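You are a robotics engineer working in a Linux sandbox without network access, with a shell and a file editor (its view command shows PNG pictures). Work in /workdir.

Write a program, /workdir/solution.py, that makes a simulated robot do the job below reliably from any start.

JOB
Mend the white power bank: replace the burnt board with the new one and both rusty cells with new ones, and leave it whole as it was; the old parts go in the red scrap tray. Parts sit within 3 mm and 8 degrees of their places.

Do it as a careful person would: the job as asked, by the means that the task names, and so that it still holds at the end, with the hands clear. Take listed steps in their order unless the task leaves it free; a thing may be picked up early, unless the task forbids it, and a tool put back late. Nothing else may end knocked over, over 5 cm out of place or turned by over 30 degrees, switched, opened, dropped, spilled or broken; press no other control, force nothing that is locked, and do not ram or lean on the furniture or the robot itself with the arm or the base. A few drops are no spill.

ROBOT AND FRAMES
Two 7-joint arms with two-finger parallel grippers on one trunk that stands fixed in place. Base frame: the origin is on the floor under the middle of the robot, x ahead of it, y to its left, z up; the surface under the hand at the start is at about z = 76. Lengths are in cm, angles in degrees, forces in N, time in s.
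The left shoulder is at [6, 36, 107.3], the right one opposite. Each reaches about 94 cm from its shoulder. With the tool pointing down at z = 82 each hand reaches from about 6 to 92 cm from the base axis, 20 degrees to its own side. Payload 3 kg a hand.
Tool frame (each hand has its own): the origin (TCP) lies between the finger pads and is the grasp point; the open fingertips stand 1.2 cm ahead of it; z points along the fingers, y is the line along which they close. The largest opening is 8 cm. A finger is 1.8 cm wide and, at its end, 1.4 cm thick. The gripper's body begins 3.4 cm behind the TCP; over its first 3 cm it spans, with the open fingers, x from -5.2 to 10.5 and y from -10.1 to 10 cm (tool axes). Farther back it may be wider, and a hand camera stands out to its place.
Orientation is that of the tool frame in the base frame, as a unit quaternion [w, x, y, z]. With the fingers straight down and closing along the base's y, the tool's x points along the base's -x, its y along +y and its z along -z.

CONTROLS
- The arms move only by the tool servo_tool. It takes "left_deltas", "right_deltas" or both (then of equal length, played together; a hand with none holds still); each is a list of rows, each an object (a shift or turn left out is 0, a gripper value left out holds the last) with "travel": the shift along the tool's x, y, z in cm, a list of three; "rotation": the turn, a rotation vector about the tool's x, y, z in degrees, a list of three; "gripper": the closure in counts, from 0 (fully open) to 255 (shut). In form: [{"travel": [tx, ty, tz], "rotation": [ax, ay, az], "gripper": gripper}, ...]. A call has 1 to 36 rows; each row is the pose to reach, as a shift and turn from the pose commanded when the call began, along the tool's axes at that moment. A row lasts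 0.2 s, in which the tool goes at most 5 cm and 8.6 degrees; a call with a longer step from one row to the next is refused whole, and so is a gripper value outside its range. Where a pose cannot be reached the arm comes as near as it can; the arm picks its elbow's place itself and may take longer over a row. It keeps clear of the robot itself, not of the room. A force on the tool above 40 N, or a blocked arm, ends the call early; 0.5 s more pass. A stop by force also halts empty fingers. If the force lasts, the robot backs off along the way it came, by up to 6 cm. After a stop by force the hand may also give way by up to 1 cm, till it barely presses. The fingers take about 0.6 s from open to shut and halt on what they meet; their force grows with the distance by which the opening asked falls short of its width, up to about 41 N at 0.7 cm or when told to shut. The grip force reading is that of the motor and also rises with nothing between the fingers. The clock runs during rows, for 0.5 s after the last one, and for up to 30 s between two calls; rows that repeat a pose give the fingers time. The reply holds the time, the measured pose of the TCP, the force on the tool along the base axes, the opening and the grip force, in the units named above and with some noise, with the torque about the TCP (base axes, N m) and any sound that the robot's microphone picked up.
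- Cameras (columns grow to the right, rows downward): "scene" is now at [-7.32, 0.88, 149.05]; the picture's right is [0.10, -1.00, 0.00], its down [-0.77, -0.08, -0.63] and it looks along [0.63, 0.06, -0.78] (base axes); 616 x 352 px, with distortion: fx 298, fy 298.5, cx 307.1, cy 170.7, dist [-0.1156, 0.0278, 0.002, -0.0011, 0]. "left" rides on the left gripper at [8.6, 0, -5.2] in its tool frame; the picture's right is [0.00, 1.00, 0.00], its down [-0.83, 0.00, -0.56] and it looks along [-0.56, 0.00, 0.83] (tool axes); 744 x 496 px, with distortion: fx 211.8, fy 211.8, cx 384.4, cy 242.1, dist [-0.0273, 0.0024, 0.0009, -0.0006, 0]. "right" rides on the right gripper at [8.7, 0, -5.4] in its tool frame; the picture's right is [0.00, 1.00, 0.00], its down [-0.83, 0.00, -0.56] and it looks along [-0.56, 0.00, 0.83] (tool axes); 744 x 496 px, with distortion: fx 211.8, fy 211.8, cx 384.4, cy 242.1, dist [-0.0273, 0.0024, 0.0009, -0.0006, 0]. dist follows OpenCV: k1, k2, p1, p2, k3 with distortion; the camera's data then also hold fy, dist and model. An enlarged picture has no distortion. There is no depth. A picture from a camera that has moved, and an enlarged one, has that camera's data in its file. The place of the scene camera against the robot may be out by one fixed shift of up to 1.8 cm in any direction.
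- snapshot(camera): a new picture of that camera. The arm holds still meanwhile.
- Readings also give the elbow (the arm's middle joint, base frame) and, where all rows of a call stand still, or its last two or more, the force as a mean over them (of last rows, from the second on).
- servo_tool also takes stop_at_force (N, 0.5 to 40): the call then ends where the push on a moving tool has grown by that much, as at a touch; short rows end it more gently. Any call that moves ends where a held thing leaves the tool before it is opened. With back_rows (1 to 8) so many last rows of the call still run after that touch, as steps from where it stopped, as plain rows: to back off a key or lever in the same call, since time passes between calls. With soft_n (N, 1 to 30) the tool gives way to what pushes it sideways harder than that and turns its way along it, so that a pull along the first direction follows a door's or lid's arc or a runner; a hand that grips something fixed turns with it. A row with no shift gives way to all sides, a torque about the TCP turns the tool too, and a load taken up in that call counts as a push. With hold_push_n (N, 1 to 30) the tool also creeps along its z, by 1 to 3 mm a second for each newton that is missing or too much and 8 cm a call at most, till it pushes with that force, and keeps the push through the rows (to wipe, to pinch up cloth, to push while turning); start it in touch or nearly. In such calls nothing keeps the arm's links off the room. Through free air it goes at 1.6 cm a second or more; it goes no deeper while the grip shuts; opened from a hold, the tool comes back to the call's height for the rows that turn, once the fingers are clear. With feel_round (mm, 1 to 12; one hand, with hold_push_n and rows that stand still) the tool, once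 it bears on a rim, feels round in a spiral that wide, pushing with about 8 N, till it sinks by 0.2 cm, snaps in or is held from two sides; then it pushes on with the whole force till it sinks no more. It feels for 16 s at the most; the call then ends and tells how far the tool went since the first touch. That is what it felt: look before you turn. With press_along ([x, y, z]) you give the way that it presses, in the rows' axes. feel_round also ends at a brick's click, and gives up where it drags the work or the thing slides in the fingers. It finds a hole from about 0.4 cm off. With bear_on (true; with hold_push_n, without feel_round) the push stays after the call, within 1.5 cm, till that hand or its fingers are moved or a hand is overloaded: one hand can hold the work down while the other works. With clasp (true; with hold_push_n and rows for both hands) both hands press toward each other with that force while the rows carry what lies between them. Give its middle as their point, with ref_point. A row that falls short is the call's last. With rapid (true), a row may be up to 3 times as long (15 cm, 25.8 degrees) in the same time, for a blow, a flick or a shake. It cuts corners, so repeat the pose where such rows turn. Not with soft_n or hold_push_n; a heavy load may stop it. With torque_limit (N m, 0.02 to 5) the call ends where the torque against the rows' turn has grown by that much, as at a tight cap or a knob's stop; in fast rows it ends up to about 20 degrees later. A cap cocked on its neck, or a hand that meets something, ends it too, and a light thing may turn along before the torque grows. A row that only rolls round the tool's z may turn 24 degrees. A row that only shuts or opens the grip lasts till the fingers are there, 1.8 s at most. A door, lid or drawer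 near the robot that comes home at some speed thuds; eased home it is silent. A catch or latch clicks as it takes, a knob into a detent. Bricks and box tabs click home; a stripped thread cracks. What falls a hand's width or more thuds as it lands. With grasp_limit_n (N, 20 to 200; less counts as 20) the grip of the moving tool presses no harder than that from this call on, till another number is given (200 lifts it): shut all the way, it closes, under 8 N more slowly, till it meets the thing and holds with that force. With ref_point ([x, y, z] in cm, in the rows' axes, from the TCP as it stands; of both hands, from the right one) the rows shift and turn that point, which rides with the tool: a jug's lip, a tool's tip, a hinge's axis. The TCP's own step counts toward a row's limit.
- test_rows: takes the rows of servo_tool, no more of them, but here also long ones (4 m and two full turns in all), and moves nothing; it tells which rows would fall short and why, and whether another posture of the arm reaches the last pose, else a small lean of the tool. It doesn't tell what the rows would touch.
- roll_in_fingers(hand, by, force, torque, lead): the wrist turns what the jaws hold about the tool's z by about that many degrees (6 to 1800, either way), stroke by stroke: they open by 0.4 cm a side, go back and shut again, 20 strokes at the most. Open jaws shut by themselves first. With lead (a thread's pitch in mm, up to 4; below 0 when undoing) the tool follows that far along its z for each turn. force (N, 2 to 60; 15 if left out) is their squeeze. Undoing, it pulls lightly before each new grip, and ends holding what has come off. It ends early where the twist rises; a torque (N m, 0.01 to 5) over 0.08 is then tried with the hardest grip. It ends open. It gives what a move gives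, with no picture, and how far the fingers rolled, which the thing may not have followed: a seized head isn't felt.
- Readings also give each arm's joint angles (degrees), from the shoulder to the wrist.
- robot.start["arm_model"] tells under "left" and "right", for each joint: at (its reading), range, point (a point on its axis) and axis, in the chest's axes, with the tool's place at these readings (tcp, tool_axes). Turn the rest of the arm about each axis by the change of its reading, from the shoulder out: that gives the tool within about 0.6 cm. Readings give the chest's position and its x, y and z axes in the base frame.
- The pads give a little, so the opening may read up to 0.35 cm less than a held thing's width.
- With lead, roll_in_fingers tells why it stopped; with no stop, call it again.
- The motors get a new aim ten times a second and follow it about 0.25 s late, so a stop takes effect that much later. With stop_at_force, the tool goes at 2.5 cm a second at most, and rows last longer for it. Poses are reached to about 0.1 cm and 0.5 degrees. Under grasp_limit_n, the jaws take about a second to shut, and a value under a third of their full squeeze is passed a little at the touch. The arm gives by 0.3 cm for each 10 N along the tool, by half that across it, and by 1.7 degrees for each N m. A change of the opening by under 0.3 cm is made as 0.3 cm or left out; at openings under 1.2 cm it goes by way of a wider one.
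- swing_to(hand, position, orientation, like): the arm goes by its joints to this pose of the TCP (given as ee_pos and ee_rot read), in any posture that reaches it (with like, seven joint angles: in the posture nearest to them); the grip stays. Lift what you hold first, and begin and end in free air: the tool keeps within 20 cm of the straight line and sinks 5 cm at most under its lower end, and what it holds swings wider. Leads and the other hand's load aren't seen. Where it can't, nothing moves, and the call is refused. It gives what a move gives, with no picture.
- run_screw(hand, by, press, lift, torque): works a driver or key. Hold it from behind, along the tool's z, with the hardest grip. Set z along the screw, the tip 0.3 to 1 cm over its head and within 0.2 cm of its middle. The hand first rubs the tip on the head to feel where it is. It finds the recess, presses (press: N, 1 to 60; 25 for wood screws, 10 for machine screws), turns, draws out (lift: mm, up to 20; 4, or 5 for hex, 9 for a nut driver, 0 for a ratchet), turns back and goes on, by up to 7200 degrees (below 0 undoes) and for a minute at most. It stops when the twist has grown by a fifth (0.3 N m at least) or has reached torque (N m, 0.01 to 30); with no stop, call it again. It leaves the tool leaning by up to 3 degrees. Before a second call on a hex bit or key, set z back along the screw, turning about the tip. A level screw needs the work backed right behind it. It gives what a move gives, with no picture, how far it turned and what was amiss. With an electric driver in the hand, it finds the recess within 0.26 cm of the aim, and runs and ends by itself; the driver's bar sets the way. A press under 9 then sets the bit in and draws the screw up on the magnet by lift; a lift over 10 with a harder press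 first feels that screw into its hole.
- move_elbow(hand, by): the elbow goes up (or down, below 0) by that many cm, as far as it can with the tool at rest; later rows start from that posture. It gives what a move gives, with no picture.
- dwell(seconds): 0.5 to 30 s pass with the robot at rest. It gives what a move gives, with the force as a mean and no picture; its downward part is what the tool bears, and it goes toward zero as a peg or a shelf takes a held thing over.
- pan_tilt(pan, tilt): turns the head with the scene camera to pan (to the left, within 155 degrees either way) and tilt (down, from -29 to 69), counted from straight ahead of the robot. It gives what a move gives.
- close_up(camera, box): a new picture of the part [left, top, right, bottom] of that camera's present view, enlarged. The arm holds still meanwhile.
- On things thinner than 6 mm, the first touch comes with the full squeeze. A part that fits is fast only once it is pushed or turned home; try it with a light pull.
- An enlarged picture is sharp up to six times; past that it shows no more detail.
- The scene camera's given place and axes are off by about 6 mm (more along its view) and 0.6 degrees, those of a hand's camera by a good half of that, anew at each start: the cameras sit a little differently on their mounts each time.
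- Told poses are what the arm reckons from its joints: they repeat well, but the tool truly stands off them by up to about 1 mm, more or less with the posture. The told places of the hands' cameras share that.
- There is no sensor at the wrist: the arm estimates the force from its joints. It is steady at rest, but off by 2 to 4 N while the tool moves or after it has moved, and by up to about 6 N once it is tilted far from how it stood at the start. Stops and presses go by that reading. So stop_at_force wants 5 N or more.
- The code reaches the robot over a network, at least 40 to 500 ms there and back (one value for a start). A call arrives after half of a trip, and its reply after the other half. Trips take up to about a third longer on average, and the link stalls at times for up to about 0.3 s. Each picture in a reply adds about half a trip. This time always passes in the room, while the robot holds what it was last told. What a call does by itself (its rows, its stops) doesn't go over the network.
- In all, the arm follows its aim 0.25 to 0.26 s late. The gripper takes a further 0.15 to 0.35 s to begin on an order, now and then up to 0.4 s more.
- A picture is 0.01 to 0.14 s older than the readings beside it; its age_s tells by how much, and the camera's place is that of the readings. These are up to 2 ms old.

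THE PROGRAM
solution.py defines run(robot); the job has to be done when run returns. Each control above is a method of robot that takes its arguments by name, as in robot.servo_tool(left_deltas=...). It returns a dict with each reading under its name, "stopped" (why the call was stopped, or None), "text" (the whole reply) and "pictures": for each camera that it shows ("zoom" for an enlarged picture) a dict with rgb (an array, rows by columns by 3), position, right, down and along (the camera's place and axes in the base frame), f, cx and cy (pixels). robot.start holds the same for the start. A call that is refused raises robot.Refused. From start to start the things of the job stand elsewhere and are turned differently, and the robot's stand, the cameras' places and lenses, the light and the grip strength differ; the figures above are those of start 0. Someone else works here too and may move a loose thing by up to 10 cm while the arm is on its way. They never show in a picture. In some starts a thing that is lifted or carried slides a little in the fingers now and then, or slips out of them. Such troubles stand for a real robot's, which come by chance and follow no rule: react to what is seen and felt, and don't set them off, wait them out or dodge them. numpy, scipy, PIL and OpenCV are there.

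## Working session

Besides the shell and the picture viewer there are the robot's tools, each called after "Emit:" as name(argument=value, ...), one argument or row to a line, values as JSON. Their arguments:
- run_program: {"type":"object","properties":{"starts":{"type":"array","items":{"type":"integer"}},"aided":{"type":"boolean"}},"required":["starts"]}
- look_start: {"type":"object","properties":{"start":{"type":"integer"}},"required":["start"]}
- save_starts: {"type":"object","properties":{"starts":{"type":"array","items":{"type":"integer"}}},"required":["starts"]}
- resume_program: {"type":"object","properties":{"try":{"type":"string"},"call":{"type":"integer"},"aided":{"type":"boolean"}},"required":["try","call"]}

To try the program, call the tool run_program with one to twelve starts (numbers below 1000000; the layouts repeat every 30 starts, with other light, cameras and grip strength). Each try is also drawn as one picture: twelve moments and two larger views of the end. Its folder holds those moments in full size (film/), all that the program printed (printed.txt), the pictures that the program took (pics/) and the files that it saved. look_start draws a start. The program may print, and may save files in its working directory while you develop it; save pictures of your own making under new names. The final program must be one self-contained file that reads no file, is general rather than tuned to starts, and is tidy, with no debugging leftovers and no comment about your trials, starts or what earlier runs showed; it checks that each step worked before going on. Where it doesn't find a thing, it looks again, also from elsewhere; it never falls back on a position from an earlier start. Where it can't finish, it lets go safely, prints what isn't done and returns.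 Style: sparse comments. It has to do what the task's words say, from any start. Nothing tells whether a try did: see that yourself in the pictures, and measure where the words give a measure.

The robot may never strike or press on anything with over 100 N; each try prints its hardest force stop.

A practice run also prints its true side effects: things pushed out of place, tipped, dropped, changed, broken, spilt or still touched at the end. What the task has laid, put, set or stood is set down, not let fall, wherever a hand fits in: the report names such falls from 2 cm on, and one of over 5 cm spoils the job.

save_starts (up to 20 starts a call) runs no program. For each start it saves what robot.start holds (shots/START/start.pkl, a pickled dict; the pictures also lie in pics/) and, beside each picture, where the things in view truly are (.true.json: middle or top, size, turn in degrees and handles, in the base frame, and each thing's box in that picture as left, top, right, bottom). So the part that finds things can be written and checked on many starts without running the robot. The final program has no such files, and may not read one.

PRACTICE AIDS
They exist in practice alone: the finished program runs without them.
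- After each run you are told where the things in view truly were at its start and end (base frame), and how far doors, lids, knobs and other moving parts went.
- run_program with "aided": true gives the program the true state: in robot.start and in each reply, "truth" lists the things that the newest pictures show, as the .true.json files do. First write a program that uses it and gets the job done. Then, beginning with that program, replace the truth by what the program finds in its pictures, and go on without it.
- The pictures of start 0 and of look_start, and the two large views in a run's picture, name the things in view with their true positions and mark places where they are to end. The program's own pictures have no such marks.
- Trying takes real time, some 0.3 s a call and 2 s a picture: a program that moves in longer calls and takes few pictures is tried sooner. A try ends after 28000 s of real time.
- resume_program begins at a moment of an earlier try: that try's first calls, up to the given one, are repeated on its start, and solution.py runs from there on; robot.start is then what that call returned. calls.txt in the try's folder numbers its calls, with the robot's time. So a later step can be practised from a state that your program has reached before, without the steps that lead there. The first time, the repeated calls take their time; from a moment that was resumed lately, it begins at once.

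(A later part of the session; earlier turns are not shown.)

View /workdir/runs/034_start1052/film.png

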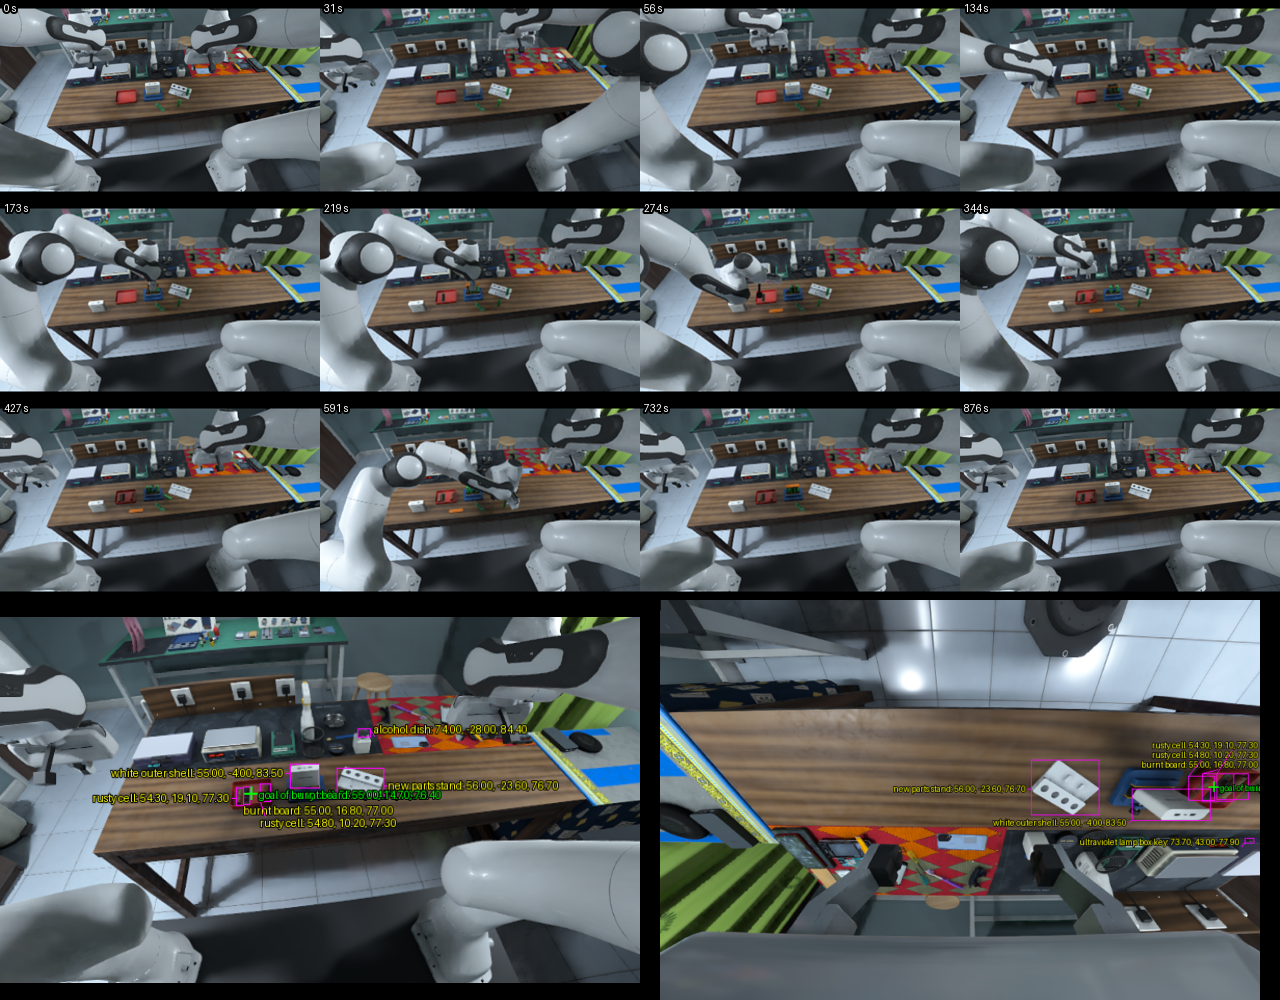

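Emit:
run_program(
  starts=[1058,1059,1060,1061,1062,1063,1064,1065],
)

```text
start 1058: the program ran to its end; ended at 659 s after 404 calls; force stops 0; side effects: none; picture: runs/035_start1058/film.png
truly, at the start (base frame, cm): green cell middle [40.9, -3.0, 79.2], turned -178.0 degrees; green cell middle [39.6, -14.9, 79.2], turned 89.0 degrees; new board middle [39.5, -29.5, 76.6], turned -88.0 degrees; white outer shell middle [50.0, -9.0, 83.5], turned -90.0 degrees; burnt board middle [50.0, -9.0, 86.4], turned -90.0 degrees; scrap top [50.0, 9.5, 76.4], turned -90.0 degrees; warming plate dial middle [68.0, 15.8, 79.1], turned to -90.0 degrees (shut -90.0, open 90.0); warming plate key middle [68.6, 10.2, 79.3], slid to -0.0 (shut 0.0, open 0.2); alcohol dish middle [69.0, -33.0, 84.4], slid to -0.0 (shut 0.0, open 0.7); red scrap tray middle [50.0, 9.5, 77.2], turned -90.0 degrees; warming plate middle [75.3, 18.0, 79.7], turned -90.0 degrees; alcohol dispenser middle [69.0, -33.0, 79.7], turned 90.0 degrees; new parts stand middle [49.6, -27.5, 76.7], turned -90.0 degrees; cell charger key middle [70.2, -5.3, 78.6], slid to -0.0 (shut 0.0, open 0.2); glue tin lid middle [69.0, -23.0, 77.7], turned 90.0 degrees; blue bench vice middle [50.9, -9.0, 78.0], turned -90.0 degrees
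truly, at the end (base frame, cm): green cell middle [50.0, -5.8, 82.0], turned 165.0 degrees; green cell middle [50.0, -10.0, 82.0], turned 87.0 degrees; orange cell spacer middle [50.1, -9.0, 85.6], turned -90.0 degrees; new board middle [50.1, -9.1, 86.4], turned -90.0 degrees; white outer shell middle [50.0, -9.0, 83.5], turned -90.0 degrees; burnt board middle [50.0, 11.7, 77.0], turned -180.0 degrees; rusty cell middle [49.2, 14.5, 77.3], turned -90.0 degrees; rusty cell middle [50.2, 5.1, 77.3], turned 89.0 degrees; scrap top [50.0, 9.5, 76.4], turned -90.0 degrees; new parts stand middle [49.6, -27.5, 76.7], turned -90.0 degrees; alcohol dish middle [69.0, -33.0, 84.4], slid to -0.0 (shut 0.0, open 0.7); ultraviolet lamp box key middle [68.7, 38.0, 77.9], slid to -0.0 (shut 0.0, open 0.2); alcohol dispenser middle [69.0, -33.0, 79.7], turned 90.0 degrees; ultraviolet box lid middle [75.1, 45.0, 82.1], turned to -0.0 degrees (shut 0.0, open 100.0); blue back cover middle [71.5, -55.1, 76.1], turned -2.0 degrees; ultraviolet lamp box middle [75.3, 45.0, 78.8], turned -90.0 degrees
truly, parts that move: warming plate dial turns from -90 (shut) to 90 (open) degrees: -90 at the start, -90 to -90 on the way, -90 at the end; warming plate key slides from 0 (shut) to 2 (open) mm: -0 at the start, -0 to -0 on the way, -0 at the end; alcohol dish slides from 0 (shut) to 7 (open) mm: -0 at the start, -0 to -0 on the way, -0 at the end; cell charger key slides from 0 (shut) to 2 (open) mm: -0 at the start, -0 to -0 on the way, -0 at the end; screen cleaner spray trigger turns from 0 (shut) to 20 (open) degrees: -0 at the start, -0 to -0 on the way, -0 at the end; ultraviolet lamp box key slides from 0 (shut) to 2 (open) mm: -0 at the start, -0 to -0 on the way, -0 at the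 end; ultraviolet box lid turns from 0 (shut) to 100 (open) degrees: -0 at the start, -0 to -0 on the way, -0 at the end
The power bank is mended and the old parts are in the scrap tray.

start 1059: the program ran to its end; ended at 559 s after 320 calls; force stops 0; side effects: none; picture: runs/035_start1059/film.png
truly, at the start (base frame, cm): green cell middle [60.5, 0.6, 79.2], turned -17.0 degrees; green cell middle [60.3, -6.7, 79.2], turned -98.0 degrees; new board middle [37.5, -11.1, 76.6], turned -73.0 degrees; white outer shell middle [50.0, 6.0, 83.5], turned -90.0 degrees; burnt board middle [50.0, 6.0, 86.4], turned -90.0 degrees; scrap top [50.0, 24.5, 76.4], turned -90.0 degrees; alcohol dish middle [69.0, -18.0, 84.4], slid to -0.0 (shut 0.0, open 0.7); alcohol dispenser middle [69.0, -18.0, 79.7], turned 90.0 degrees; glue tin lid middle [69.0, -8.0, 77.7], turned 90.0 degrees; screen cleaner spray trigger middle [83.6, 2.5, 94.0], turned to -0.0 degrees (shut 0.0, open 20.0); tin of ultraviolet glue middle [69.0, -8.0, 77.0], turned 90.0 degrees; tool pot middle [69.5, 1.2, 80.9], turned 90.0 degrees; screen cleaner spray middle [80.5, 2.5, 87.2], turned -180.0 degrees; glue brush middle [77.0, -12.1, 76.6], turned 96.0 degrees; new parts stand middle [49.6, -12.5, 76.7], turned -90.0 degrees; cell charger key middle [70.2, 9.7, 78.6], slid to -0.0 (shut 0.0, open 0.2)
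truly, at the end (base frame, cm): green cell middle [50.0, 4.9, 82.0], turned 56.0 degrees; green cell middle [50.0, 9.1, 82.0], turned -78.0 degrees; orange cell spacer middle [50.1, 6.0, 85.6], turned -90.0 degrees; new board middle [50.0, 5.9, 86.4], turned -90.0 degrees; white outer shell middle [50.0, 6.0, 83.5], turned -90.0 degrees; burnt board middle [50.0, 22.4, 77.0], turned 0.0 degrees; rusty cell middle [49.6, 28.8, 77.3], turned 105.0 degrees; rusty cell middle [50.6, 19.6, 77.3], turned -90.0 degrees; scrap top [50.0, 24.4, 76.4], turned -90.0 degrees; red scrap tray middle [50.0, 24.4, 77.2], turned -90.0 degrees; ultraviolet lamp box key middle [68.7, 53.0, 77.9], slid to -0.0 (shut 0.0, open 0.2); warming plate dial middle [68.0, 30.8, 79.1], turned to -90.0 degrees (shut -90.0, open 90.0); ultraviolet box lid middle [75.1, 60.0, 82.1], turned to -0.0 degrees (shut 0.0, open 100.0); blue back cover middle [71.5, -40.1, 76.1], turned -2.0 degrees; warming plate key middle [68.6, 25.2, 79.3], slid to -0.0 (shut 0.0, open 0.2)
truly, parts that move: alcohol dish slides from 0 (shut) to 7 (open) mm: -0 at the start, -0 to -0 on the way, -0 at the end; screen cleaner spray trigger turns from 0 (shut) to 20 (open) degrees: -0 at the start, -0 to -0 on the way, -0 at the end; cell charger key slides from 0 (shut) to 2 (open) mm: -0 at the start, -0 to -0 on the way, -0 at the end; ultraviolet lamp box key slides from 0 (shut) to 2 (open) mm: -0 at the start, -0 to -0 on the way, -0 at the end; warming plate dial turns from -90 (shut) to 90 (open) degrees: -90 at the start, -90 to -90 on the way, -90 at the end; ultraviolet box lid turns from 0 (shut) to 100 (open) degrees: -0 at the start, -0 to -0 on the way, -0 at the end; warming plate key slides from 0 (shut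) to 2 (open) mm: -0 at the start, -0 to -0 on the way, -0 at the end
The power bank is mended and the old parts are in the scrap tray.

start 1060: the program ran to its end; ended at 548 s after 329 calls; force stops 0; side effects: none; picture: runs/035_start1060/film.png
truly, at the start (base frame, cm): green cell middle [59.7, -11.6, 79.2], turned 15.0 degrees; green cell middle [40.4, -12.6, 79.2], turned -56.0 degrees; new board middle [62.5, -21.9, 76.6], turned -98.0 degrees; white outer shell middle [50.0, 1.0, 83.5], turned -90.0 degrees; burnt board middle [50.0, 1.0, 86.4], turned -90.0 degrees; scrap top [50.0, 19.5, 76.4], turned -90.0 degrees; alcohol dish middle [69.0, -23.0, 84.4], slid to -0.0 (shut 0.0, open 0.7); new parts stand middle [49.6, -17.5, 76.7], turned -90.0 degrees; warming plate dial middle [68.0, 25.8, 79.1], turned to -90.0 degrees (shut -90.0, open 90.0); alcohol dispenser middle [69.0, -23.0, 79.7], turned 90.0 degrees; warming plate key middle [68.6, 20.2, 79.3], slid to -0.0 (shut 0.0, open 0.2); red scrap tray middle [50.0, 19.5, 77.2], turned -90.0 degrees; warming plate middle [75.3, 28.0, 79.7], turned -90.0 degrees; glue tin lid middle [69.0, -13.0, 77.7], turned 90.0 degrees; tin of ultraviolet glue middle [69.0, -13.0, 77.0], turned 90.0 degrees; tool pot middle [69.5, -3.8, 80.9], turned 90.0 degrees
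truly, at the end (base frame, cm): green cell middle [50.0, -0.1, 82.0], turned 26.0 degrees; green cell middle [50.0, 4.1, 82.0], turned -33.0 degrees; orange cell spacer middle [50.1, 1.0, 85.6], turned -90.0 degrees; new board middle [50.1, 1.0, 86.4], turned -90.0 degrees; white outer shell middle [50.0, 1.0, 83.5], turned -90.0 degrees; burnt board middle [49.8, 21.3, 77.0], turned 1.0 degrees; rusty cell middle [49.5, 15.2, 77.3], turned 90.0 degrees; rusty cell middle [48.6, 23.7, 77.3], turned 91.0 degrees; scrap top [49.8, 19.1, 76.4], turned -89.0 degrees; ultraviolet lamp box key middle [68.7, 48.0, 77.9], slid to -0.0 (shut 0.0, open 0.2); ultraviolet box lid middle [75.1, 55.0, 82.1], turned to -0.0 degrees (shut 0.0, open 100.0); red scrap tray middle [49.8, 19.1, 77.2], turned -89.0 degrees; blue back cover middle [71.5, -45.1, 76.1], turned -2.0 degrees; alcohol dish middle [69.0, -23.0, 84.4], slid to -0.0 (shut 0.0, open 0.7); new parts stand middle [49.6, -17.5, 76.7], turned -90.0 degrees; warming plate dial middle [68.0, 25.8, 79.1], turned to -90.0 degrees (shut -90.0, open 90.0)
truly, parts that move: alcohol dish slides from 0 (shut) to 7 (open) mm: -0 at the start, -0 to -0 on the way, -0 at the end; warming plate dial turns from -90 (shut) to 90 (open) degrees: -90 at the start, -90 to -90 on the way, -90 at the end; warming plate key slides from 0 (shut) to 2 (open) mm: -0 at the start, -0 to -0 on the way, -0 at the end; screen cleaner spray trigger turns from 0 (shut) to 20 (open) degrees: -0 at the start, -0 to -0 on the way, -0 at the end; ultraviolet lamp box key slides from 0 (shut) to 2 (open) mm: -0 at the start, -0 to -0 on the way, -0 at the end; ultraviolet box lid turns from 0 (shut) to 100 (open) degrees: -0 at the start, -0 to -0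 on the way, -0 at the end; cell charger key slides from 0 (shut) to 2 (open) mm: -0 at the start, -0 to -0 on the way, -0 at the end
The power bank is mended and the old parts are in the scrap tray.

start 1061: the program ran to its end; ended at 647 s after 315 calls; force stops 0; side effects: none; picture: runs/035_start1061/film.png
truly, at the start (base frame, cm): green cell middle [43.5, -16.8, 79.2], turned 42.0 degrees; green cell middle [62.9, -29.8, 79.2], turned 70.0 degrees; new board middle [44.3, -5.2, 76.6], turned -135.0 degrees; white outer shell middle [55.0, 1.0, 83.5], turned -90.0 degrees; burnt board middle [55.0, 1.0, 86.4], turned -90.0 degrees; scrap top [55.0, 19.5, 76.4], turned -90.0 degrees; alcohol dish middle [74.0, -23.0, 84.4], slid to -0.0 (shut 0.0, open 0.7); alcohol dispenser middle [74.0, -23.0, 79.7], turned 90.0 degrees; new parts stand middle [54.6, -17.5, 76.7], turned -90.0 degrees; warming plate dial middle [73.0, 25.8, 79.1], turned to -90.0 degrees (shut -90.0, open 90.0); glue tin lid middle [74.0, -13.0, 77.7], turned 90.0 degrees; red scrap tray middle [55.0, 19.5, 77.2], turned -90.0 degrees; warming plate key middle [73.6, 20.2, 79.3], slid to -0.0 (shut 0.0, open 0.2); tin of ultraviolet glue middle [74.0, -13.0, 77.0], turned 90.0 degrees; tool pot middle [74.5, -3.8, 80.9], turned 90.0 degrees; warming plate middle [80.3, 28.0, 79.7], turned -90.0 degrees
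truly, at the end (base frame, cm): green cell middle [55.0, 4.2, 82.0], turned 33.0 degrees; green cell middle [55.0, -0.1, 82.0], turned 91.0 degrees; orange cell spacer middle [55.0, 1.0, 85.6], turned -90.0 degrees; new board middle [55.0, 1.0, 86.4], turned -90.0 degrees; white outer shell middle [55.0, 1.0, 83.5], turned -90.0 degrees; burnt board middle [55.0, 16.7, 77.0], turned -1.0 degrees; rusty cell middle [54.4, 23.5, 77.3], turned -105.0 degrees; rusty cell middle [54.4, 13.6, 77.3], turned 94.0 degrees; scrap top [55.0, 18.8, 76.4], turned -90.0 degrees; ultraviolet lamp box key middle [73.7, 48.0, 77.9], slid to -0.0 (shut 0.0, open 0.2); red scrap tray middle [55.0, 18.8, 77.2], turned -90.0 degrees
truly, parts that move: alcohol dish slides from 0 (shut) to 7 (open) mm: -0 at the start, -0 to -0 on the way, -0 at the end; warming plate dial turns from -90 (shut) to 90 (open) degrees: -90 at the start, -90 to -90 on the way, -90 at the end; warming plate key slides from 0 (shut) to 2 (open) mm: -0 at the start, -0 to -0 on the way, -0 at the end; screen cleaner spray trigger turns from 0 (shut) to 20 (open) degrees: -0 at the start, -0 to -0 on the way, -0 at the end; cell charger key slides from 0 (shut) to 2 (open) mm: -0 at the start, -0 to -0 on the way, -0 at the end; ultraviolet lamp box key slides from 0 (shut) to 2 (open) mm: -0 at the start, -0 to -0 on the way, -0 at the end; ultraviolet box lid turns from 0 (shut) to 100 (open) degrees: -0 at the start, -0 to -0 on the way, -0 at the end
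The power bank is mended and the old parts are in the scrap tray.

start 1062: the program ran to its end; ended at 578 s after 336 calls; force stops 0; side effects: none; picture: runs/035_start1062/film.png
truly, at the start (base frame, cm): green cell middle [62.5, -12.3, 79.2], turned -43.0 degrees; green cell middle [62.4, -17.4, 79.2], turned 48.0 degrees; new board middle [53.9, -12.6, 78.0], turned 78.0 degrees; white outer shell middle [55.0, 6.0, 83.5], turned -90.0 degrees; burnt board middle [55.0, 6.0, 86.4], turned -90.0 degrees; scrap top [55.0, 24.5, 76.4], turned -90.0 degrees; alcohol dish middle [74.0, -18.0, 84.4], slid to -0.0 (shut 0.0, open 0.7); alcohol dispenser middle [74.0, -18.0, 79.7], turned 90.0 degrees; red scrap tray middle [55.0, 24.5, 77.2], turned -90.0 degrees; glue tin lid middle [74.0, -8.0, 77.7], turned 90.0 degrees; new parts stand middle [53.4, -10.6, 76.7], turned -91.0 degrees; warming plate dial middle [73.0, 30.8, 79.1], turned to -90.0 degrees (shut -90.0, open 90.0); warming plate key middle [73.6, 25.2, 79.3], slid to -0.0 (shut 0.0, open 0.2); tin of ultraviolet glue middle [74.0, -8.0, 77.0], turned 90.0 degrees; tool pot middle [74.5, 1.2, 80.9], turned 90.0 degrees; glue brush middle [82.0, -12.1, 76.6], turned 96.0 degrees
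truly, at the end (base frame, cm): green cell middle [55.0, 9.1, 82.0], turned -52.0 degrees; green cell middle [54.9, 5.0, 82.0], turned 92.0 degrees; orange cell spacer middle [55.0, 6.0, 85.6], turned -90.0 degrees; new board middle [55.0, 6.0, 86.4], turned -90.0 degrees; white outer shell middle [54.9, 6.0, 83.5], turned -90.0 degrees; burnt board middle [54.9, 26.7, 77.0], turned 1.0 degrees; rusty cell middle [54.4, 28.6, 77.3], turned 87.0 degrees; rusty cell middle [55.8, 20.2, 77.3], turned -104.0 degrees; scrap top [55.0, 24.8, 76.4], turned -90.0 degrees; red scrap tray middle [55.0, 24.8, 77.2], turned -90.0 degrees; ultraviolet lamp box key middle [73.7, 53.0, 77.9], slid to -0.0 (shut 0.0, open 0.2)
truly, parts that move: alcohol dish slides from 0 (shut) to 7 (open) mm: -0 at the start, -0 to -0 on the way, -0 at the end; warming plate dial turns from -90 (shut) to 90 (open) degrees: -90 at the start, -90 to -90 on the way, -90 at the end; warming plate key slides from 0 (shut) to 2 (open) mm: -0 at the start, -0 to -0 on the way, -0 at the end; screen cleaner spray trigger turns from 0 (shut) to 20 (open) degrees: -0 at the start, -0 to -0 on the way, -0 at the end; ultraviolet lamp box key slides from 0 (shut) to 2 (open) mm: -0 at the start, -0 to -0 on the way, -0 at the end; cell charger key slides from 0 (shut) to 2 (open) mm: -0 at the start, -0 to -0 on the way, -0 at the end; ultraviolet box lid turns from 0 (shut) to 100 (open) degrees: -0 at the start, -0 to -0 on the way, -0 at the end
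The power bank is mended and the old parts are in the scrap tray.

start 1063: the program ran to its end; ended at 563 s after 319 calls; force stops 0; side effects: none; picture: runs/035_start1063/film.png
truly, at the start (base frame, cm): green cell middle [42.1, -5.9, 79.2], turned -66.0 degrees; green cell middle [65.9, 1.0, 79.2], turned -166.0 degrees; new board middle [45.1, -16.1, 76.6], turned -89.0 degrees; white outer shell middle [55.0, -4.0, 83.5], turned -90.0 degrees; burnt board middle [55.0, -4.0, 86.4], turned -90.0 degrees; scrap top [55.0, 14.5, 76.4], turned -90.0 degrees; alcohol dish middle [74.0, -28.0, 84.4], slid to -0.0 (shut 0.0, open 0.7); new parts stand middle [54.6, -22.5, 76.7], turned -90.0 degrees; red scrap tray middle [55.0, 14.5, 77.2], turned -90.0 degrees; alcohol dispenser middle [74.0, -28.0, 79.7], turned 90.0 degrees; glue tin lid middle [74.0, -18.0, 77.7], turned 90.0 degrees; tool pot middle [74.5, -8.8, 80.9], turned 90.0 degrees; tin of ultraviolet glue middle [74.0, -18.0, 77.0], turned 90.0 degrees; warming plate dial middle [73.0, 20.8, 79.1], turned to -90.0 degrees (shut -90.0, open 90.0); screen cleaner spray trigger middle [88.6, -7.5, 94.0], turned to -0.0 degrees (shut 0.0, open 20.0); blue bench vice middle [55.9, -4.0, 78.0], turned -90.0 degrees
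truly, at the end (base frame, cm): green cell middle [55.0, -0.8, 82.0], turned -96.0 degrees; green cell middle [55.0, -5.0, 82.0], turned 140.0 degrees; orange cell spacer middle [55.0, -4.0, 85.6], turned -90.0 degrees; new board middle [55.1, -4.0, 86.4], turned -90.0 degrees; white outer shell middle [55.0, -4.0, 83.5], turned -90.0 degrees; burnt board middle [55.2, 14.1, 77.0], turned -90.0 degrees; rusty cell middle [58.5, 13.9, 77.3], turned 0.0 degrees; rusty cell middle [56.2, 19.5, 77.3], turned 86.0 degrees; scrap top [55.1, 14.9, 76.4], turned -90.0 degrees; new parts stand middle [54.6, -22.5, 76.7], turned -90.0 degrees; ultraviolet lamp box key middle [73.7, 43.0, 77.9], slid to -0.0 (shut 0.0, open 0.2); alcohol dish middle [74.0, -28.0, 84.4], slid to -0.0 (shut 0.0, open 0.7)
truly, parts that move: alcohol dish slides from 0 (shut) to 7 (open) mm: -0 at the start, -0 to -0 on the way, -0 at the end; warming plate dial turns from -90 (shut) to 90 (open) degrees: -90 at the start, -90 to -90 on the way, -90 at the end; screen cleaner spray trigger turns from 0 (shut) to 20 (open) degrees: -0 at the start, -0 to -0 on the way, -0 at the end; ultraviolet lamp box key slides from 0 (shut) to 2 (open) mm: -0 at the start, -0 to -0 on the way, -0 at the end; cell charger key slides from 0 (shut) to 2 (open) mm: -0 at the start, -0 to -0 on the way, -0 at the end; warming plate key slides from 0 (shut) to 2 (open) mm: -0 at the start, -0 to -0 on the way, -0 at the end; ultraviolet box lid turns from 0 (shut) to 100 (open) degrees: -0 at the start, -0 to -0 on the way, -0 at the end
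The power bank is mended and the old parts are in the scrap tray.

start 1064: the program ran to its end; ended at 660 s after 332 calls; force stops 0; side effects: none; picture: runs/035_start1064/film.png
truly, at the start (base frame, cm): green cell middle [50.7, 0.9, 79.2], turned -47.0 degrees; green cell middle [70.4, -12.1, 79.2], turned -138.0 degrees; new board middle [47.6, -12.7, 76.6], turned 160.0 degrees; white outer shell middle [60.0, 1.0, 83.5], turned -90.0 degrees; burnt board middle [60.0, 1.0, 86.4], turned -90.0 degrees; scrap top [60.0, 19.5, 76.4], turned -90.0 degrees; red scrap tray middle [60.0, 19.5, 77.2], turned -90.0 degrees; warming plate dial middle [78.0, 25.8, 79.1], turned to -90.0 degrees (shut -90.0, open 90.0); warming plate key middle [78.6, 20.2, 79.3], slid to -0.0 (shut 0.0, open 0.2); new parts stand middle [59.6, -17.5, 76.7], turned -90.0 degrees; alcohol dish middle [79.0, -23.0, 84.4], slid to -0.0 (shut 0.0, open 0.7); warming plate middle [85.3, 28.0, 79.7], turned -90.0 degrees; blue bench vice middle [60.9, 1.0, 78.0], turned -90.0 degrees; alcohol dispenser middle [79.0, -23.0, 79.7], turned 90.0 degrees; cell charger key middle [80.2, 4.7, 78.6], slid to -0.0 (shut 0.0, open 0.2); ultraviolet lamp box key middle [78.7, 48.0, 77.9], slid to -0.0 (shut 0.0, open 0.2)
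truly, at the end (base frame, cm): green cell middle [60.0, 4.2, 82.0], turned -96.0 degrees; green cell middle [60.0, -0.1, 82.0], turned -121.0 degrees; orange cell spacer middle [60.1, 1.0, 85.6], turned -90.0 degrees; new board middle [60.1, 1.1, 86.4], turned -90.0 degrees; white outer shell middle [60.0, 1.0, 83.5], turned -90.0 degrees; burnt board middle [60.0, 17.3, 77.0], turned 0.0 degrees; rusty cell middle [61.0, 23.7, 77.3], turned 76.0 degrees; rusty cell middle [58.8, 14.6, 77.3], turned 88.0 degrees; scrap top [60.0, 19.3, 76.4], turned -90.0 degrees
truly, parts that move: warming plate dial turns from -90 (shut) to 90 (open) degrees: -90 at the start, -90 to -90 on the way, -90 at the end; warming plate key slides from 0 (shut) to 2 (open) mm: -0 at the start, -0 to -0 on the way, -0 at the end; alcohol dish slides from 0 (shut) to 7 (open) mm: -0 at the start, -0 to -0 on the way, -0 at the end; cell charger key slides from 0 (shut) to 2 (open) mm: -0 at the start, -0 to -0 on the way, -0 at the end; ultraviolet lamp box key slides from 0 (shut) to 2 (open) mm: -0 at the start, -0 to -0 on the way, -0 at the end; screen cleaner spray trigger turns from 0 (shut) to 20 (open) degrees: -0 at the start, -0 to -0 on the way, -0 at the end; ultraviolet box lid turns from 0 (shut) to 100 (open) degrees: -0 at the start, -0 to -0 on the way, -0 at the end
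The power bank is mended and the old parts are in the scrap tray.

start 1065: the program ran to its end; ended at 652 s after 324 calls; force stops 0; side effects: none; picture: runs/035_start1065/film.png
truly, at the start (base frame, cm): green cell middle [62.9, -11.8, 79.2], turned 9.0 degrees; green cell middle [69.1, 8.2, 79.2], turned -44.0 degrees; new board middle [44.1, -23.3, 76.6], turned 32.0 degrees; white outer shell middle [55.0, 1.0, 83.5], turned -90.0 degrees; burnt board middle [55.0, 1.0, 86.4], turned -90.0 degrees; scrap top [55.0, 19.5, 76.4], turned -90.0 degrees; alcohol dish middle [74.0, -23.0, 84.4], slid to -0.0 (shut 0.0, open 0.7); red scrap tray middle [55.0, 19.5, 77.2], turned -90.0 degrees; alcohol dispenser middle [74.0, -23.0, 79.7], turned 90.0 degrees; warming plate dial middle [73.0, 25.8, 79.1], turned to -90.0 degrees (shut -90.0, open 90.0); warming plate key middle [73.6, 20.2, 79.3], slid to -0.0 (shut 0.0, open 0.2); glue tin lid middle [74.0, -13.0, 77.7], turned 90.0 degrees; tool pot middle [74.5, -3.8, 80.9], turned 90.0 degrees; tin of ultraviolet glue middle [74.0, -13.0, 77.0], turned 90.0 degrees; screen cleaner spray middle [85.5, -2.5, 87.2], turned -180.0 degrees; new parts stand middle [54.6, -17.5, 76.7], turned -90.0 degrees
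truly, at the end (base frame, cm): green cell middle [55.0, 0.0, 82.0], turned 17.0 degrees; green cell middle [55.0, 4.2, 82.0], turned -55.0 degrees; orange cell spacer middle [55.0, 1.0, 85.6], turned -90.0 degrees; new board middle [55.1, 1.0, 86.4], turned -90.0 degrees; white outer shell middle [55.0, 1.0, 83.5], turned -90.0 degrees; burnt board middle [55.0, 21.8, 77.0], turned 0.0 degrees; rusty cell middle [54.3, 25.1, 77.3], turned -93.0 degrees; rusty cell middle [54.9, 15.2, 77.3], turned -104.0 degrees; scrap top [55.0, 19.8, 76.4], turned -90.0 degrees; ultraviolet lamp box key middle [73.7, 48.0, 77.9], slid to -0.0 (shut 0.0, open 0.2); red scrap tray middle [55.0, 19.8, 77.2], turned -90.0 degrees
truly, parts that move: alcohol dish slides from 0 (shut) to 7 (open) mm: -0 at the start, -0 to -0 on the way, -0 at the end; warming plate dial turns from -90 (shut) to 90 (open) degrees: -90 at the start, -90 to -90 on the way, -90 at the end; warming plate key slides from 0 (shut) to 2 (open) mm: -0 at the start, -0 to -0 on the way, -0 at the end; screen cleaner spray trigger turns from 0 (shut) to 20 (open) degrees: -0 at the start, -0 to -0 on the way, -0 at the end; cell charger key slides from 0 (shut) to 2 (open) mm: -0 at the start, -0 to -0 on the way, -0 at the end; ultraviolet lamp box key slides from 0 (shut) to 2 (open) mm: -0 at the start, -0 to -0 on the way, -0 at the end; ultraviolet box lid turns from 0 (shut) to 100 (open) degrees: -0 at the start, -0 to -0 on the way, -0 at the end
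The power bank is mended and the old parts are in the scrap tray.
```

```bash
cd /workdir && python tools/sm.py 035 | grep -v " fit[0-9]" | grep -v "plan new board" | cut -c1-200
```

```text
== 035_start1058 last step 14 [404 659s] END [ 68.4 62.4 75.7 158.7 48.3 90.5 110.4] snap
  s4 @101 servo_tool {} STOP: stopped in row 9 (right hand): the held thing left the tool; the commanded pose is now the measured one ['heard: thud'] [38.36, 25.81, 89.87] F [0.6, -0.1, 0.8] w 0.
  s4 @102 LOST spacer in hover line 1314
  s4 @102 RECOVER spacer loose
  s4 @129 find SPACER 1.04 (([39.59, 21.51, 76.81]), 'h73 l2')
  s8 @187 hold False [-0.02 0.01 1.15 -0.14 0.03 0. ] w 1.72
  s8 @202 plan new cell left (([-0., -5., 0., 0.]), 1.75, 0.0) [56.1 27.13 80.97 -0.09 -0.04 -75.83]
  s10 @263 LOST spacer in examine line 1154
  s10 @263 RECOVER spacer loose
  s10 @292 find SPACER 1.05 (([43.05, 25.67, 76.92]), 'h75 l2')
  s10 @294 plan spacer left (([-0. , -1.42, -0. , -180. ]), 2.3, 0.0) [43.05 25.65 77.6 2.01 0.54 -105.13]
  s11 @321 short: ['left hand out of reach, approached as far as the arm can: row 7 (row 7: the arm would meet the other arm; short by 0.5 cm and 0.0 degrees)']
== 035_start1059 last step 14 [320 559s] END [ 67. 52.6 46.1 155.4 60.2 84.4 102. ] snap
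  s3 @80 hold False [-0. 0. 0.3 0.02 -0.07 -0.01] w 0.2
== 035_start1060 last step 14 [329 548s] END [ 60.7 47.8 52.7 153.3 135.8 81.2 114.9] snap
== 035_start1061 last step 14 [315 647s] END [ 49.2 45.4 27.9 154.7 35.3 96.4 96.2] snap

== 035_start1062 last step 14 [336 578s] END [136.6 51.3 126.8 154.6 129.3 95. 132. ] snap
  s7 @134 swung left [-136.6, 51.3, 126.8, 145.3, -40.1, 75.8, 15.2] -> [-7.9, -30.1, -9.8, 148.2, -5.7, 61.6, -13.7] None
== 035_start1063 last step 14 [319 563s] END [ 38.6 51.7 33.6 154.1 41.9 83.7 116. ] snap

== 035_start1064 last step 14 [332 660s] END [130.2 70. 123.9 148.9 141.9 90.8 118.6] snap
  s7 @137 swung left [-130.2, 58.8, 123.9, 144.6, -46.0, 81.6, 20.6] -> [-7.7, -30.2, -9.9, 148.3, -5.9, 61.7, -13.2] None
  s8 @161 swung left [-122.1, 70.0, 121.2, 143.3, -53.5, 90.8, 27.3] -> [-7.6, -30.0, -10.1, 148.0, -5.7, 62.0, -13.4] None
== 035_start1065 last step 14 [324 652s] END [136.2 52.6 126.9 156. 126.2 82.7 118.6] snap
  s7 @138 swung left [-136.2, 51.5, 126.9, 145.0, -40.0, 76.3, 15.2] -> [-7.5, -30.1, -10.1, 148.1, -5.9, 61.9, -13.4] None
```

```bash
cd /workdir && cat dev/drop.py; for d in runs/*/; do if [ -f $d/log.txt ]; then grep -E -A12 "left the tool|DROP" $d/log.txt | grep -E "left the tool|DROP|LOST" | head -8 | sed -E "s/servo_tool .*left the tool; the commanded pose is now the measured one/SLIP/; s/ +/ /g" | cut -c1-130 | sed "s#^#$(basename $d) #"; fi; done | grep -v "^030\|^031\|^032\|^033" | head -70; ls runs | wc -l
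```

```text
_D = dict(load=None, armed=None, n=0, rng=None)
_servo = Arm.servo
def _drop_servo(self, rows, **options):
    if _D['rng'] is None: _D['rng'] = np.random.default_rng(int(self.lens['rgb'].sum()))
    rng = _D['rng']
    if self.load is not None and _D['load'] is not self.first_hold:
        _D['load'] = self.first_hold
        _D['armed'] = rng.choice([0, 1, 1, 2]) if rng.random() < DROP_P.get(self.load.name, DROP_P['*']) and _D['n'] < DROP_N else None
    if self.load and not options and len(rows) > 2 and _D['armed'] is not None:
        _D['armed'] -= 1
        if _D['armed'] < 0:
            _D['armed'] = None; _D['n'] += 1
            k = rng.integers(0, len(rows) - 2)
            g = int(255 * (1 - min(8, self.width + 0.7) / 8))
            T = self.aim @ twist(np.r_[rows[k + 1]['travel'], rows[k + 1]['rotation']]) @ self.hold
            LOG('  DROP', self.load.name, 'row', k, 'of', len(rows), 'near', T[:3, 3])
            _servo(self, rows[:k] + [{**r, 'gripper': g} for r in rows[k:k + 2]])
            _servo(self, [{**row(np.zeros(6)), 'gripper': 255}] * 2)
            self.stopped = 'dropped'
            return
    _servo(self, rows, **options)
Arm.servo = _drop_servo
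DROP_P, DROP_N = {"*": 0.15, "rusty cell": 0.6, "burnt board": 0.5}, 3
022_start46 [209 340s] SLIP [] [73.74, 8.95, 91.76] F [-2.0, -0.8, -0.4] w 0.0
022_start46 [210 342s] LOST new cell in hover line 1197
023_start89 [192 314s] SLIP [] [64.11, -25.08, 79.08] F [-0.3, -1.1, 1.0] w 0.0
023_start89 [193 316s] LOST new cell in pick line 1213
024_start68 [140 245s] SLIP [] [49.98, -10.07, 86.98] F [-2.8, -2.1, -0.2] w 0.0
024_start68 [141 246s] LOST rusty cell in pick line 1233
026_start106 [203 394s] SLIP ['heard: thud'] [73.72, 9.05, 94.09] F [-0.3, 0.5, 0.4] w 0.0
026_start106 [204 396s] LOST new cell in hover line 1241
026_start99 [100 152s] SLIP [] [39.93, -26.01, 78.15] F [1.8, 1.5, 0.7] w 0.0
026_start99 [103 156s] LOST spacer in lower line 1241
027_start113 [49 73s] DROP shell row 13 of 19 near [59.97 1.02 87.01]
027_start113 [52 80s] LOST shell in pick line 1278
027_start113 [109 171s] DROP spacer row 1 of 8 near [53.99 -9.02 88.43]
027_start113 [112 176s] LOST spacer in hover line 1278
027_start113 [152 232s] DROP rusty cell row 0 of 18 near [60.52 5.19 88.48]
027_start113 [155 237s] LOST rusty cell in hover line 1278
027_start113 [198 296s] DROP new cell row 3 of 6 near [47.66 -2.14 77.59]
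027_start115 [122 238s] DROP rusty cell row 0 of 4 near [54.97 10.09 88.31]
027_start115 [125 243s] LOST rusty cell in hover line 1278
027_start116 [52 87s] DROP shell row 0 of 3 near [55.02 -3.9 90.13]
027_start116 [55 91s] LOST shell in hover line 1278
027_start116 [90 160s] DROP burnt board row 0 of 3 near [55.01 -4. 89.57]
027_start116 [93 163s] LOST burnt board in hover line 1278
027_start116 [108 194s] DROP burnt board row 3 of 6 near [54.76 -3.85 87.29]
027_start116 [111 198s] LOST burnt board in pick line 1278
027_start116 [124 222s] DROP burnt board row 2 of 6 near [54.79 -3.87 87.35]
027_start116 [127 227s] LOST burnt board in pick line 1278
027_start120 [122 237s] SLIP [] [54.9, 9.16, 86.91] F [-0.7, -1.6, 0.4] w 0.0
027_start120 [123 238s] LOST rusty cell in pick line 1278
027_start120 [137 260s] DROP rusty cell row 0 of 18 near [55.53 10.16 88.44]
027_start120 [140 267s] LOST rusty cell in hover line 1278
027_start129 [50 81s] DROP shell row 0 of 3 near [50.06 6.14 90.11]
027_start129 [53 86s] LOST shell in hover line 1278
027_start129 [177 293s] DROP new cell row 2 of 6 near [60.5 0.69 77.36]
027_start129 [327 507s] DROP new board row 0 of 3 near [42.12 -2.64 80.96]
027_start129 [330 510s] LOST new board in hover line 1278
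027_start129 [403 611s] DROP shell row 2 of 5 near [36.18 6.1 90.07]
027_start129 [406 616s] LOST shell in hover line 1278
027_start135 [256 414s] DROP new board row 0 of 5 near [ 43.97 -23.37 85.6 ]
027_start135 [259 418s] LOST new board in hover line 1278
027_start135 [331 518s] DROP shell row 1 of 6 near [41.08 0.96 77.15]
027_start137 [50 85s] DROP shell row 4 of 19 near [55.03 -9.02 82.56]
027_start137 [53 91s] LOST shell in pick line 1278
027_start137 [86 153s] DROP burnt board row 0 of 3 near [55. -8.98 89.58]
027_start137 [89 157s] LOST burnt board in hover line 1278
027_start142 [50 81s] DROP shell row 14 of 19 near [60.02 -4.12 87.45]
027_start142 [53 88s] LOST shell in pick line 1278
027_start142 [206 340s] DROP new cell row 1 of 6 near [51.73 -9.91 77.03]
027_start142 [235 378s] DROP new cell row 0 of 8 near [52.06 -3.16 88.32]
027_start142 [238 382s] LOST new cell in hover line 1278
034_start1052 [201 420s] SLIP ['heard: thud'] [54.41, -9.48, 93.12] F [1.2, 1.3, 1.1] w 0.0
034_start1052 [202 421s] LOST new cell in hover line 1314
035_start1058 [101 177s] SLIP ['heard: thud'] [38.36, 25.81, 89.87] F [0.6, -0.1, 0.8] w 0.0
035_start1058 [102 179s] LOST spacer in hover line 1314
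113
```

```bash
cd /workdir && cat dev/dbg.py; python - <<'E'
import json,glob
f=sorted(glob.glob('shots/*/pics/*scene*.true.json'))[0]; print(json.load(open(f))[:2] if isinstance(json.load(open(f)),list) else str(json.load(open(f)))[:600])
E
```

```text
# ================================================================ development wrapper
import pickle, time, os, traceback, glob
np.set_printoptions(precision=2, suppress=True, linewidth=220)
_S = {'n': 0, 'f': None, 't': 0, 'calls': 0, 'truth': {}, 't0': time.time()}
def LOG(*a):
    print(f"[{_S['calls']} {_S['t']:.0f}s]", *a, file=_S['f'], flush=True)
class _Robot:
    def __init__(self, r): self.r = r; self.start = r.start; self.Refused = r.Refused
    def __getattr__(self, k):
        f = getattr(self.r, k)
        def g(**kw):
            out = f(**kw); _S['calls'] += 1; _S['t'] = out.get('t', _S['t'])
            txt = out.get('text', '')
            heard = [l for l in txt.split('\n') if 'heard' in l or 'feel' in l or 'felt' in l]
            opts = {a: b for a, b in kw.items() if 'deltas' not in a}
            if k != 'test_rows' and (out.get('stopped') or heard or 'hold_push_n' in kw or k == 'move_elbow'):
                side = 'left' if 'left_deltas' in kw or kw.get('hand') == 'left' else 'right'
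                LOG('   ', k, opts, 'STOP:', out.get('stopped'), heard, out.get(side + '_ee_pos'), 'F', out.get(side + '_force'), 'w', out.get(side + '_gripper_width'))
            if k == 'test_rows' and 'fall short' in txt: LOG('    test_rows:', txt[:230].replace('\n', ' '))
            for s in ('left', 'right'):
                if s + '_elbow' in out and out[s + '_elbow'][2] < 112: LOG('    low elbow', s, out[s + '_elbow'])
            for s in ('left', 'right'):
                J = out.get(s + '_joint angles')
                if J is not None:
                    if k == 'swing_to' and kw['hand'] == s and (abs(_S.get(s, J)[2]) > 50 or out.get('stopped') or abs(J[2]) > 20): LOG('    swung', s, _S.get(s), '->', J, out.get('stopped'))
                    _S[s] = J; _S['top'] = np.maximum(_S.get('top', 0), np.abs(J))
            if k == 'servo_tool' and ('short' in txt or 'reach' in txt): LOG('    short:', [l[:260] for l in txt.split('\n') if 'short' in l or 'reach' in l])
            if 'truth' in out: _S['truth'] = out['truth']
            return out
        return g
def _draw(v, solids, T, blockers, text):
    im = v.rgb[:, :, ::-1].copy()
    P, _ = rims(v, solids, inv(v.T) @ T, blockers)
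    for u in v.pixels(apply(T, P)): cv2.circle(im, (int(u[0] * 16), int(u[1] * 16)), 12, (255, 0, 255), -1, cv2.LINE_AA, 4)
    cv2.putText(im, text, (4, 14), 0, 0.5, (0, 255, 255), 1)
    return im
_fit_pose = fit_pose
def fit_pose(views, solids, T, centre, spread, blockers=(), axes=np.eye(4)):
    T1, share = _fit_pose(views, solids, T, centre, spread, blockers, axes)
    F = pose(centre, axes[:3, :3]); _S['n'] += 1
    name = next((n for n, k in globals().items() if isinstance(k, Kind) and k.solids is solids), '?')
    LOG(f"    fit{_S['n']:03d} {name} v{len(views)} sp{spread[0]:.2f} share {share:.2f} d", untwist(inv(F) @ T1 @ inv(T) @ F), 'at', T1[:3, 3], f'h{heading(T1):.1f} l{lean(T1):.1f}')
    cv2.imwrite(f"fit{_S['n']:03d}.jpg", _draw(views[-1], solids, T1, blockers, f"{_S['n']} {name} {share:.2f}"), [1, 80])
    pickle.dump(([_pack(v) for v in views], name, T, centre, spread, [(_name(s), t) for s, t in blockers], axes, T1), open(f"fit{_S['n']:03d}.pkl", 'wb'))
    return T1, share
def _name(solids):
    return next((n for n, k in globals().items() if isinstance(k, Kind) and k.solids is solids), None) or -2 * solids[0].corners[:, 1].max()
def _pack(v):
    return dict(jpg=cv2.imencode('.jpg', v.rgb, [1, 97])[1], f=v.f, cx=v.centre[0], cy=v.centre[1], T=v.T, blockers=[(_name(s), t) for s, t in v.blockers])
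_find = find
def find(kind, views, places, loose=True):
    sc, T = _find(kind, views, places, loose)
    LOG('    find', next(n for n, k in globals().items() if k is kind), f'{sc:.2f}', None if T is None else (apply(T, kind.middle), f'h{heading(T):.0f} l{lean(T):.0f}'))
    return sc, T
def _wrap(cls, name, before=None, after=None):
    f = getattr(cls, name)
    def g(self, *a, **k):
        if before: before(self, *a, **k)
        try: r = f(self, *a, **k)
        except Lost as e:
            if not getattr(e, 'logged', 0): e.logged = 1; LOG('  LOST', e.args[0].name, 'in', name, 'line', traceback.extract_tb(e.__traceback__)[-1].lineno)
            raise
        if after: after(self, r, *a, **k)
        return r
    setattr(cls, name, g)
def _gd(g): return None if g is None else (untwist(inv(DOWN) @ g.pose)[[0, 2, 4, 5]], g.width, g.skew)
def _survey_saved(self, views, things):
    _S['sv'] = _S.get('sv', 0) + 1
    pickle.dump(([_pack(v) for v in views], self.corner, [(t.name, _name(t.kind.solids), t.T, t.state) for t in things]), open(f"survey{_S['sv']}.pkl", 'wb'))
_wrap(Bench, 'chart', _survey_saved)
_wrap(Job, 'plan', after=lambda s, r, t, *a: LOG('  plan', t.name, s.arm.side, _gd(r), None if r is None else s.arm.stance(gripping(t.T, r))))
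_wrap(Job, 'choose', after=lambda s, r, t, *a: LOG('  choose', None if r is None else (s.arm.stance(r @ inv(s.arm.hold)), f'lean {lean(r):.0f}')))
_wrap(Job, 'pick', after=lambda s, r, t, g: LOG('  picked', t.name, 'w', s.arm.width, 'hold', untwist(s.arm.hold @ g.pose)))
_wrap(Job, 'lower', after=lambda s, r, G, *a: LOG(f'  lower short {r:.2f}', untwist(inv(G) @ s.arm.at)))
_wrap(Job, 'check_hold', after=lambda s, r, v: s.arm.load and LOG('  hold', r, untwist(s.arm.hold @ s.arm.grip.pose), 'w', s.arm.width))
_wrap(Arm, 'settle', after=lambda s, r, T: LOG('  settled', untwist(inv(T) @ s.at)))
_wrap(Arm, 'find_camera', after=lambda s, r: LOG('  camera', r, untwist(inv(s.told_mount) @ s.mount)))
for _n in ('seat', 'lay', 'examine', 'hover', 'sight_bank'): _wrap(Job, _n)
_wrap(Job, 'check_tray', after=lambda s, r: LOG(f'  tray grown {r:.1f} total {len(s.litter) / 16:.1f}'))
_wrap(Job, 'find_at_seat', after=lambda s, r, t, v: LOG('  seated', r and t.state == 'mounted', r, untwist(inv(s.bank.T @ t.seat) @ t.T)))
_wrap(Job, 'recover', lambda s, t: LOG('  RECOVER', t.name, t.state))
_wrap(Job, 'sort_cells', after=lambda s, r: LOG('  rusty', [s.slots.index(c) for c in s.rusty]))
_wrap(Job, 'button_up', after=lambda s, r, t, v: LOG('  button_up', r, apply(inv(t.T), v.T[:3, 3])))
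_agreement = agreement
def agreement(a, b):
    r = _agreement(a, b); LOG(f'  traces agree {r:.2f}'); return r
_overviews = Job.overviews
def _ov(self, jitter):
    V = _overviews(self, jitter); _S['ov'] = _S.get('ov', 0) + 1
    pickle.dump([_pack(v) for v in V], open(f"views{_S['ov']}.pkl", 'wb')); pickle.dump(_state(self), open(f"viewstate{_S['ov']}.pkl", 'wb')) if self.bench else 0
    LOG('  overviews', _S['ov'])
    return V
Job.overviews = _ov
_likeness = likeness
def likeness(kind, views, poses):
    r = _likeness(kind, views, poses)
    if len(poses) == 1: LOG('    likeness', next(n for n, k in globals().items() if k is kind), r)
    return r
def _state(job):
    kinds = {k: n for n, k in globals().items() if isinstance(k, Kind)}
    return dict(things=[{**t.__dict__, 'kind': kinds[t.kind]} for t in job.things], bench=job.bench and job.bench.__dict__, rusty=[job.slots.index(c) for c in job.rusty], first=[_pack(v) for v in job.first_views], litter=job.litter, traces=job.old_traces,
                arm=job.arm and job.arm.side, arms=[(a.mount, a.told_mount, a.aim, {**a.lens, 'rgb': np.zeros(a.lens['rgb'].shape[:2], bool)}) for a in job.arms], calls=_S['calls'])
def _restore(job, st):
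    for t, d in zip(job.things, st['things']): t.__dict__.update(d); t.kind = globals()[d['kind']]; t.rough = d.get('rough', not d.get('oriented') or (t.T is not None and lean(t.T) > 6))
    job.bench = Bench.__new__(Bench); job.bench.__dict__.update(st['bench']); job.rusty = [job.slots[k] for k in st['rusty']]; job.litter, job.old_traces = st['litter'], st['traces']
    job.first_views = [View({**p, 'rgb': cv2.imdecode(p['jpg'], 1)}, p['T'], [(fingers(n), t) for n, t in p['blockers']]) for p in st['first']]
    for a, (m, tm, aim, lens) in zip(job.arms, st['arms']):
        a.mount, a.told_mount, a.aim, a.lens = m, tm, aim, lens
        if a.miss(a.aim) > 1: a.aim = a.at
        if a.side == st['arm']: job.arm = a
    _S['calls'] = st['calls']
_steps = Job.steps
def _logged_steps(job):
    first = 0
    if RESUME:
        first = RESUME[1]; _restore(job, pickle.load(open(f'/workdir/runs/{RESUME[0]}/state{first:02d}.pkl', 'rb')))
    def step(k, name, f):
        def g():
            if _S.get('step') != k:
                _S['step'] = k
                LOG(f'STEP {k} {name}  (real {time.time() - _S["t0"]:.0f}s)')
                if k: pickle.dump(_state(job), open(f'state{k:02d}.pkl', 'wb'))
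            try: return f()
            except Lost: raise
            except Trouble: pickle.dump(_state(job), open('state99.pkl', 'wb')); LOG(traceback.format_exc()); raise
            except BaseException: LOG(traceback.format_exc()); raise
        return g
    return [(name, step(k, name, f)) for k, (name, f) in enumerate(_steps(job)) if first <= k <= LAST or k == len(_steps(job)) - 1]
Job.steps = _logged_steps
_run = run
def run(robot):
    _S['f'] = open('log.txt', 'w'); r = _Robot(robot)
    if RESUME: r.start = {**robot.start, 'pictures': {s: robot.snapshot(camera=s)['pictures'][s] for s in ('left', 'right')}}
    try: _run(r)
    except Exception as e: print('EXC', repr(e)); LOG(traceback.format_exc())
    LOG('END', _S.get('top'))
{'time_s': 0.0, 'things': [{'name': 'green cell', 'centre': [43.5, 3.8, 79.2], 'size': [1.8, 1.8, 6.5], 'yaw': 163.0, 'tilt': 0, 'foot_top_z': [76.0, 82.5], 'box': [314, 176, 321, 195]}, {'name': 'green cell', 'centre': [43.0, -9.4, 79.2], 'size': [1.8, 1.8, 6.5], 'yaw': -148.0, 'tilt': 0, 'foot_top_z': [76.0, 82.5], 'box': [359, 182, 368, 200]}, {'name': 'new board', 'centre': [63.1, -18.5, 78.0], 'size': [8.0, 2.2, 1.2], 'yaw': 95.0, 'tilt': 0, 'foot_top_z': [77.4, 78.6], 'box': [376, 143, 401, 149]}, {'name': 'white outer shell', 'centre': [55.0, 6.0, 83.5], 'size': [9.4, 2.9, 7.7], 'yaw': 
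```

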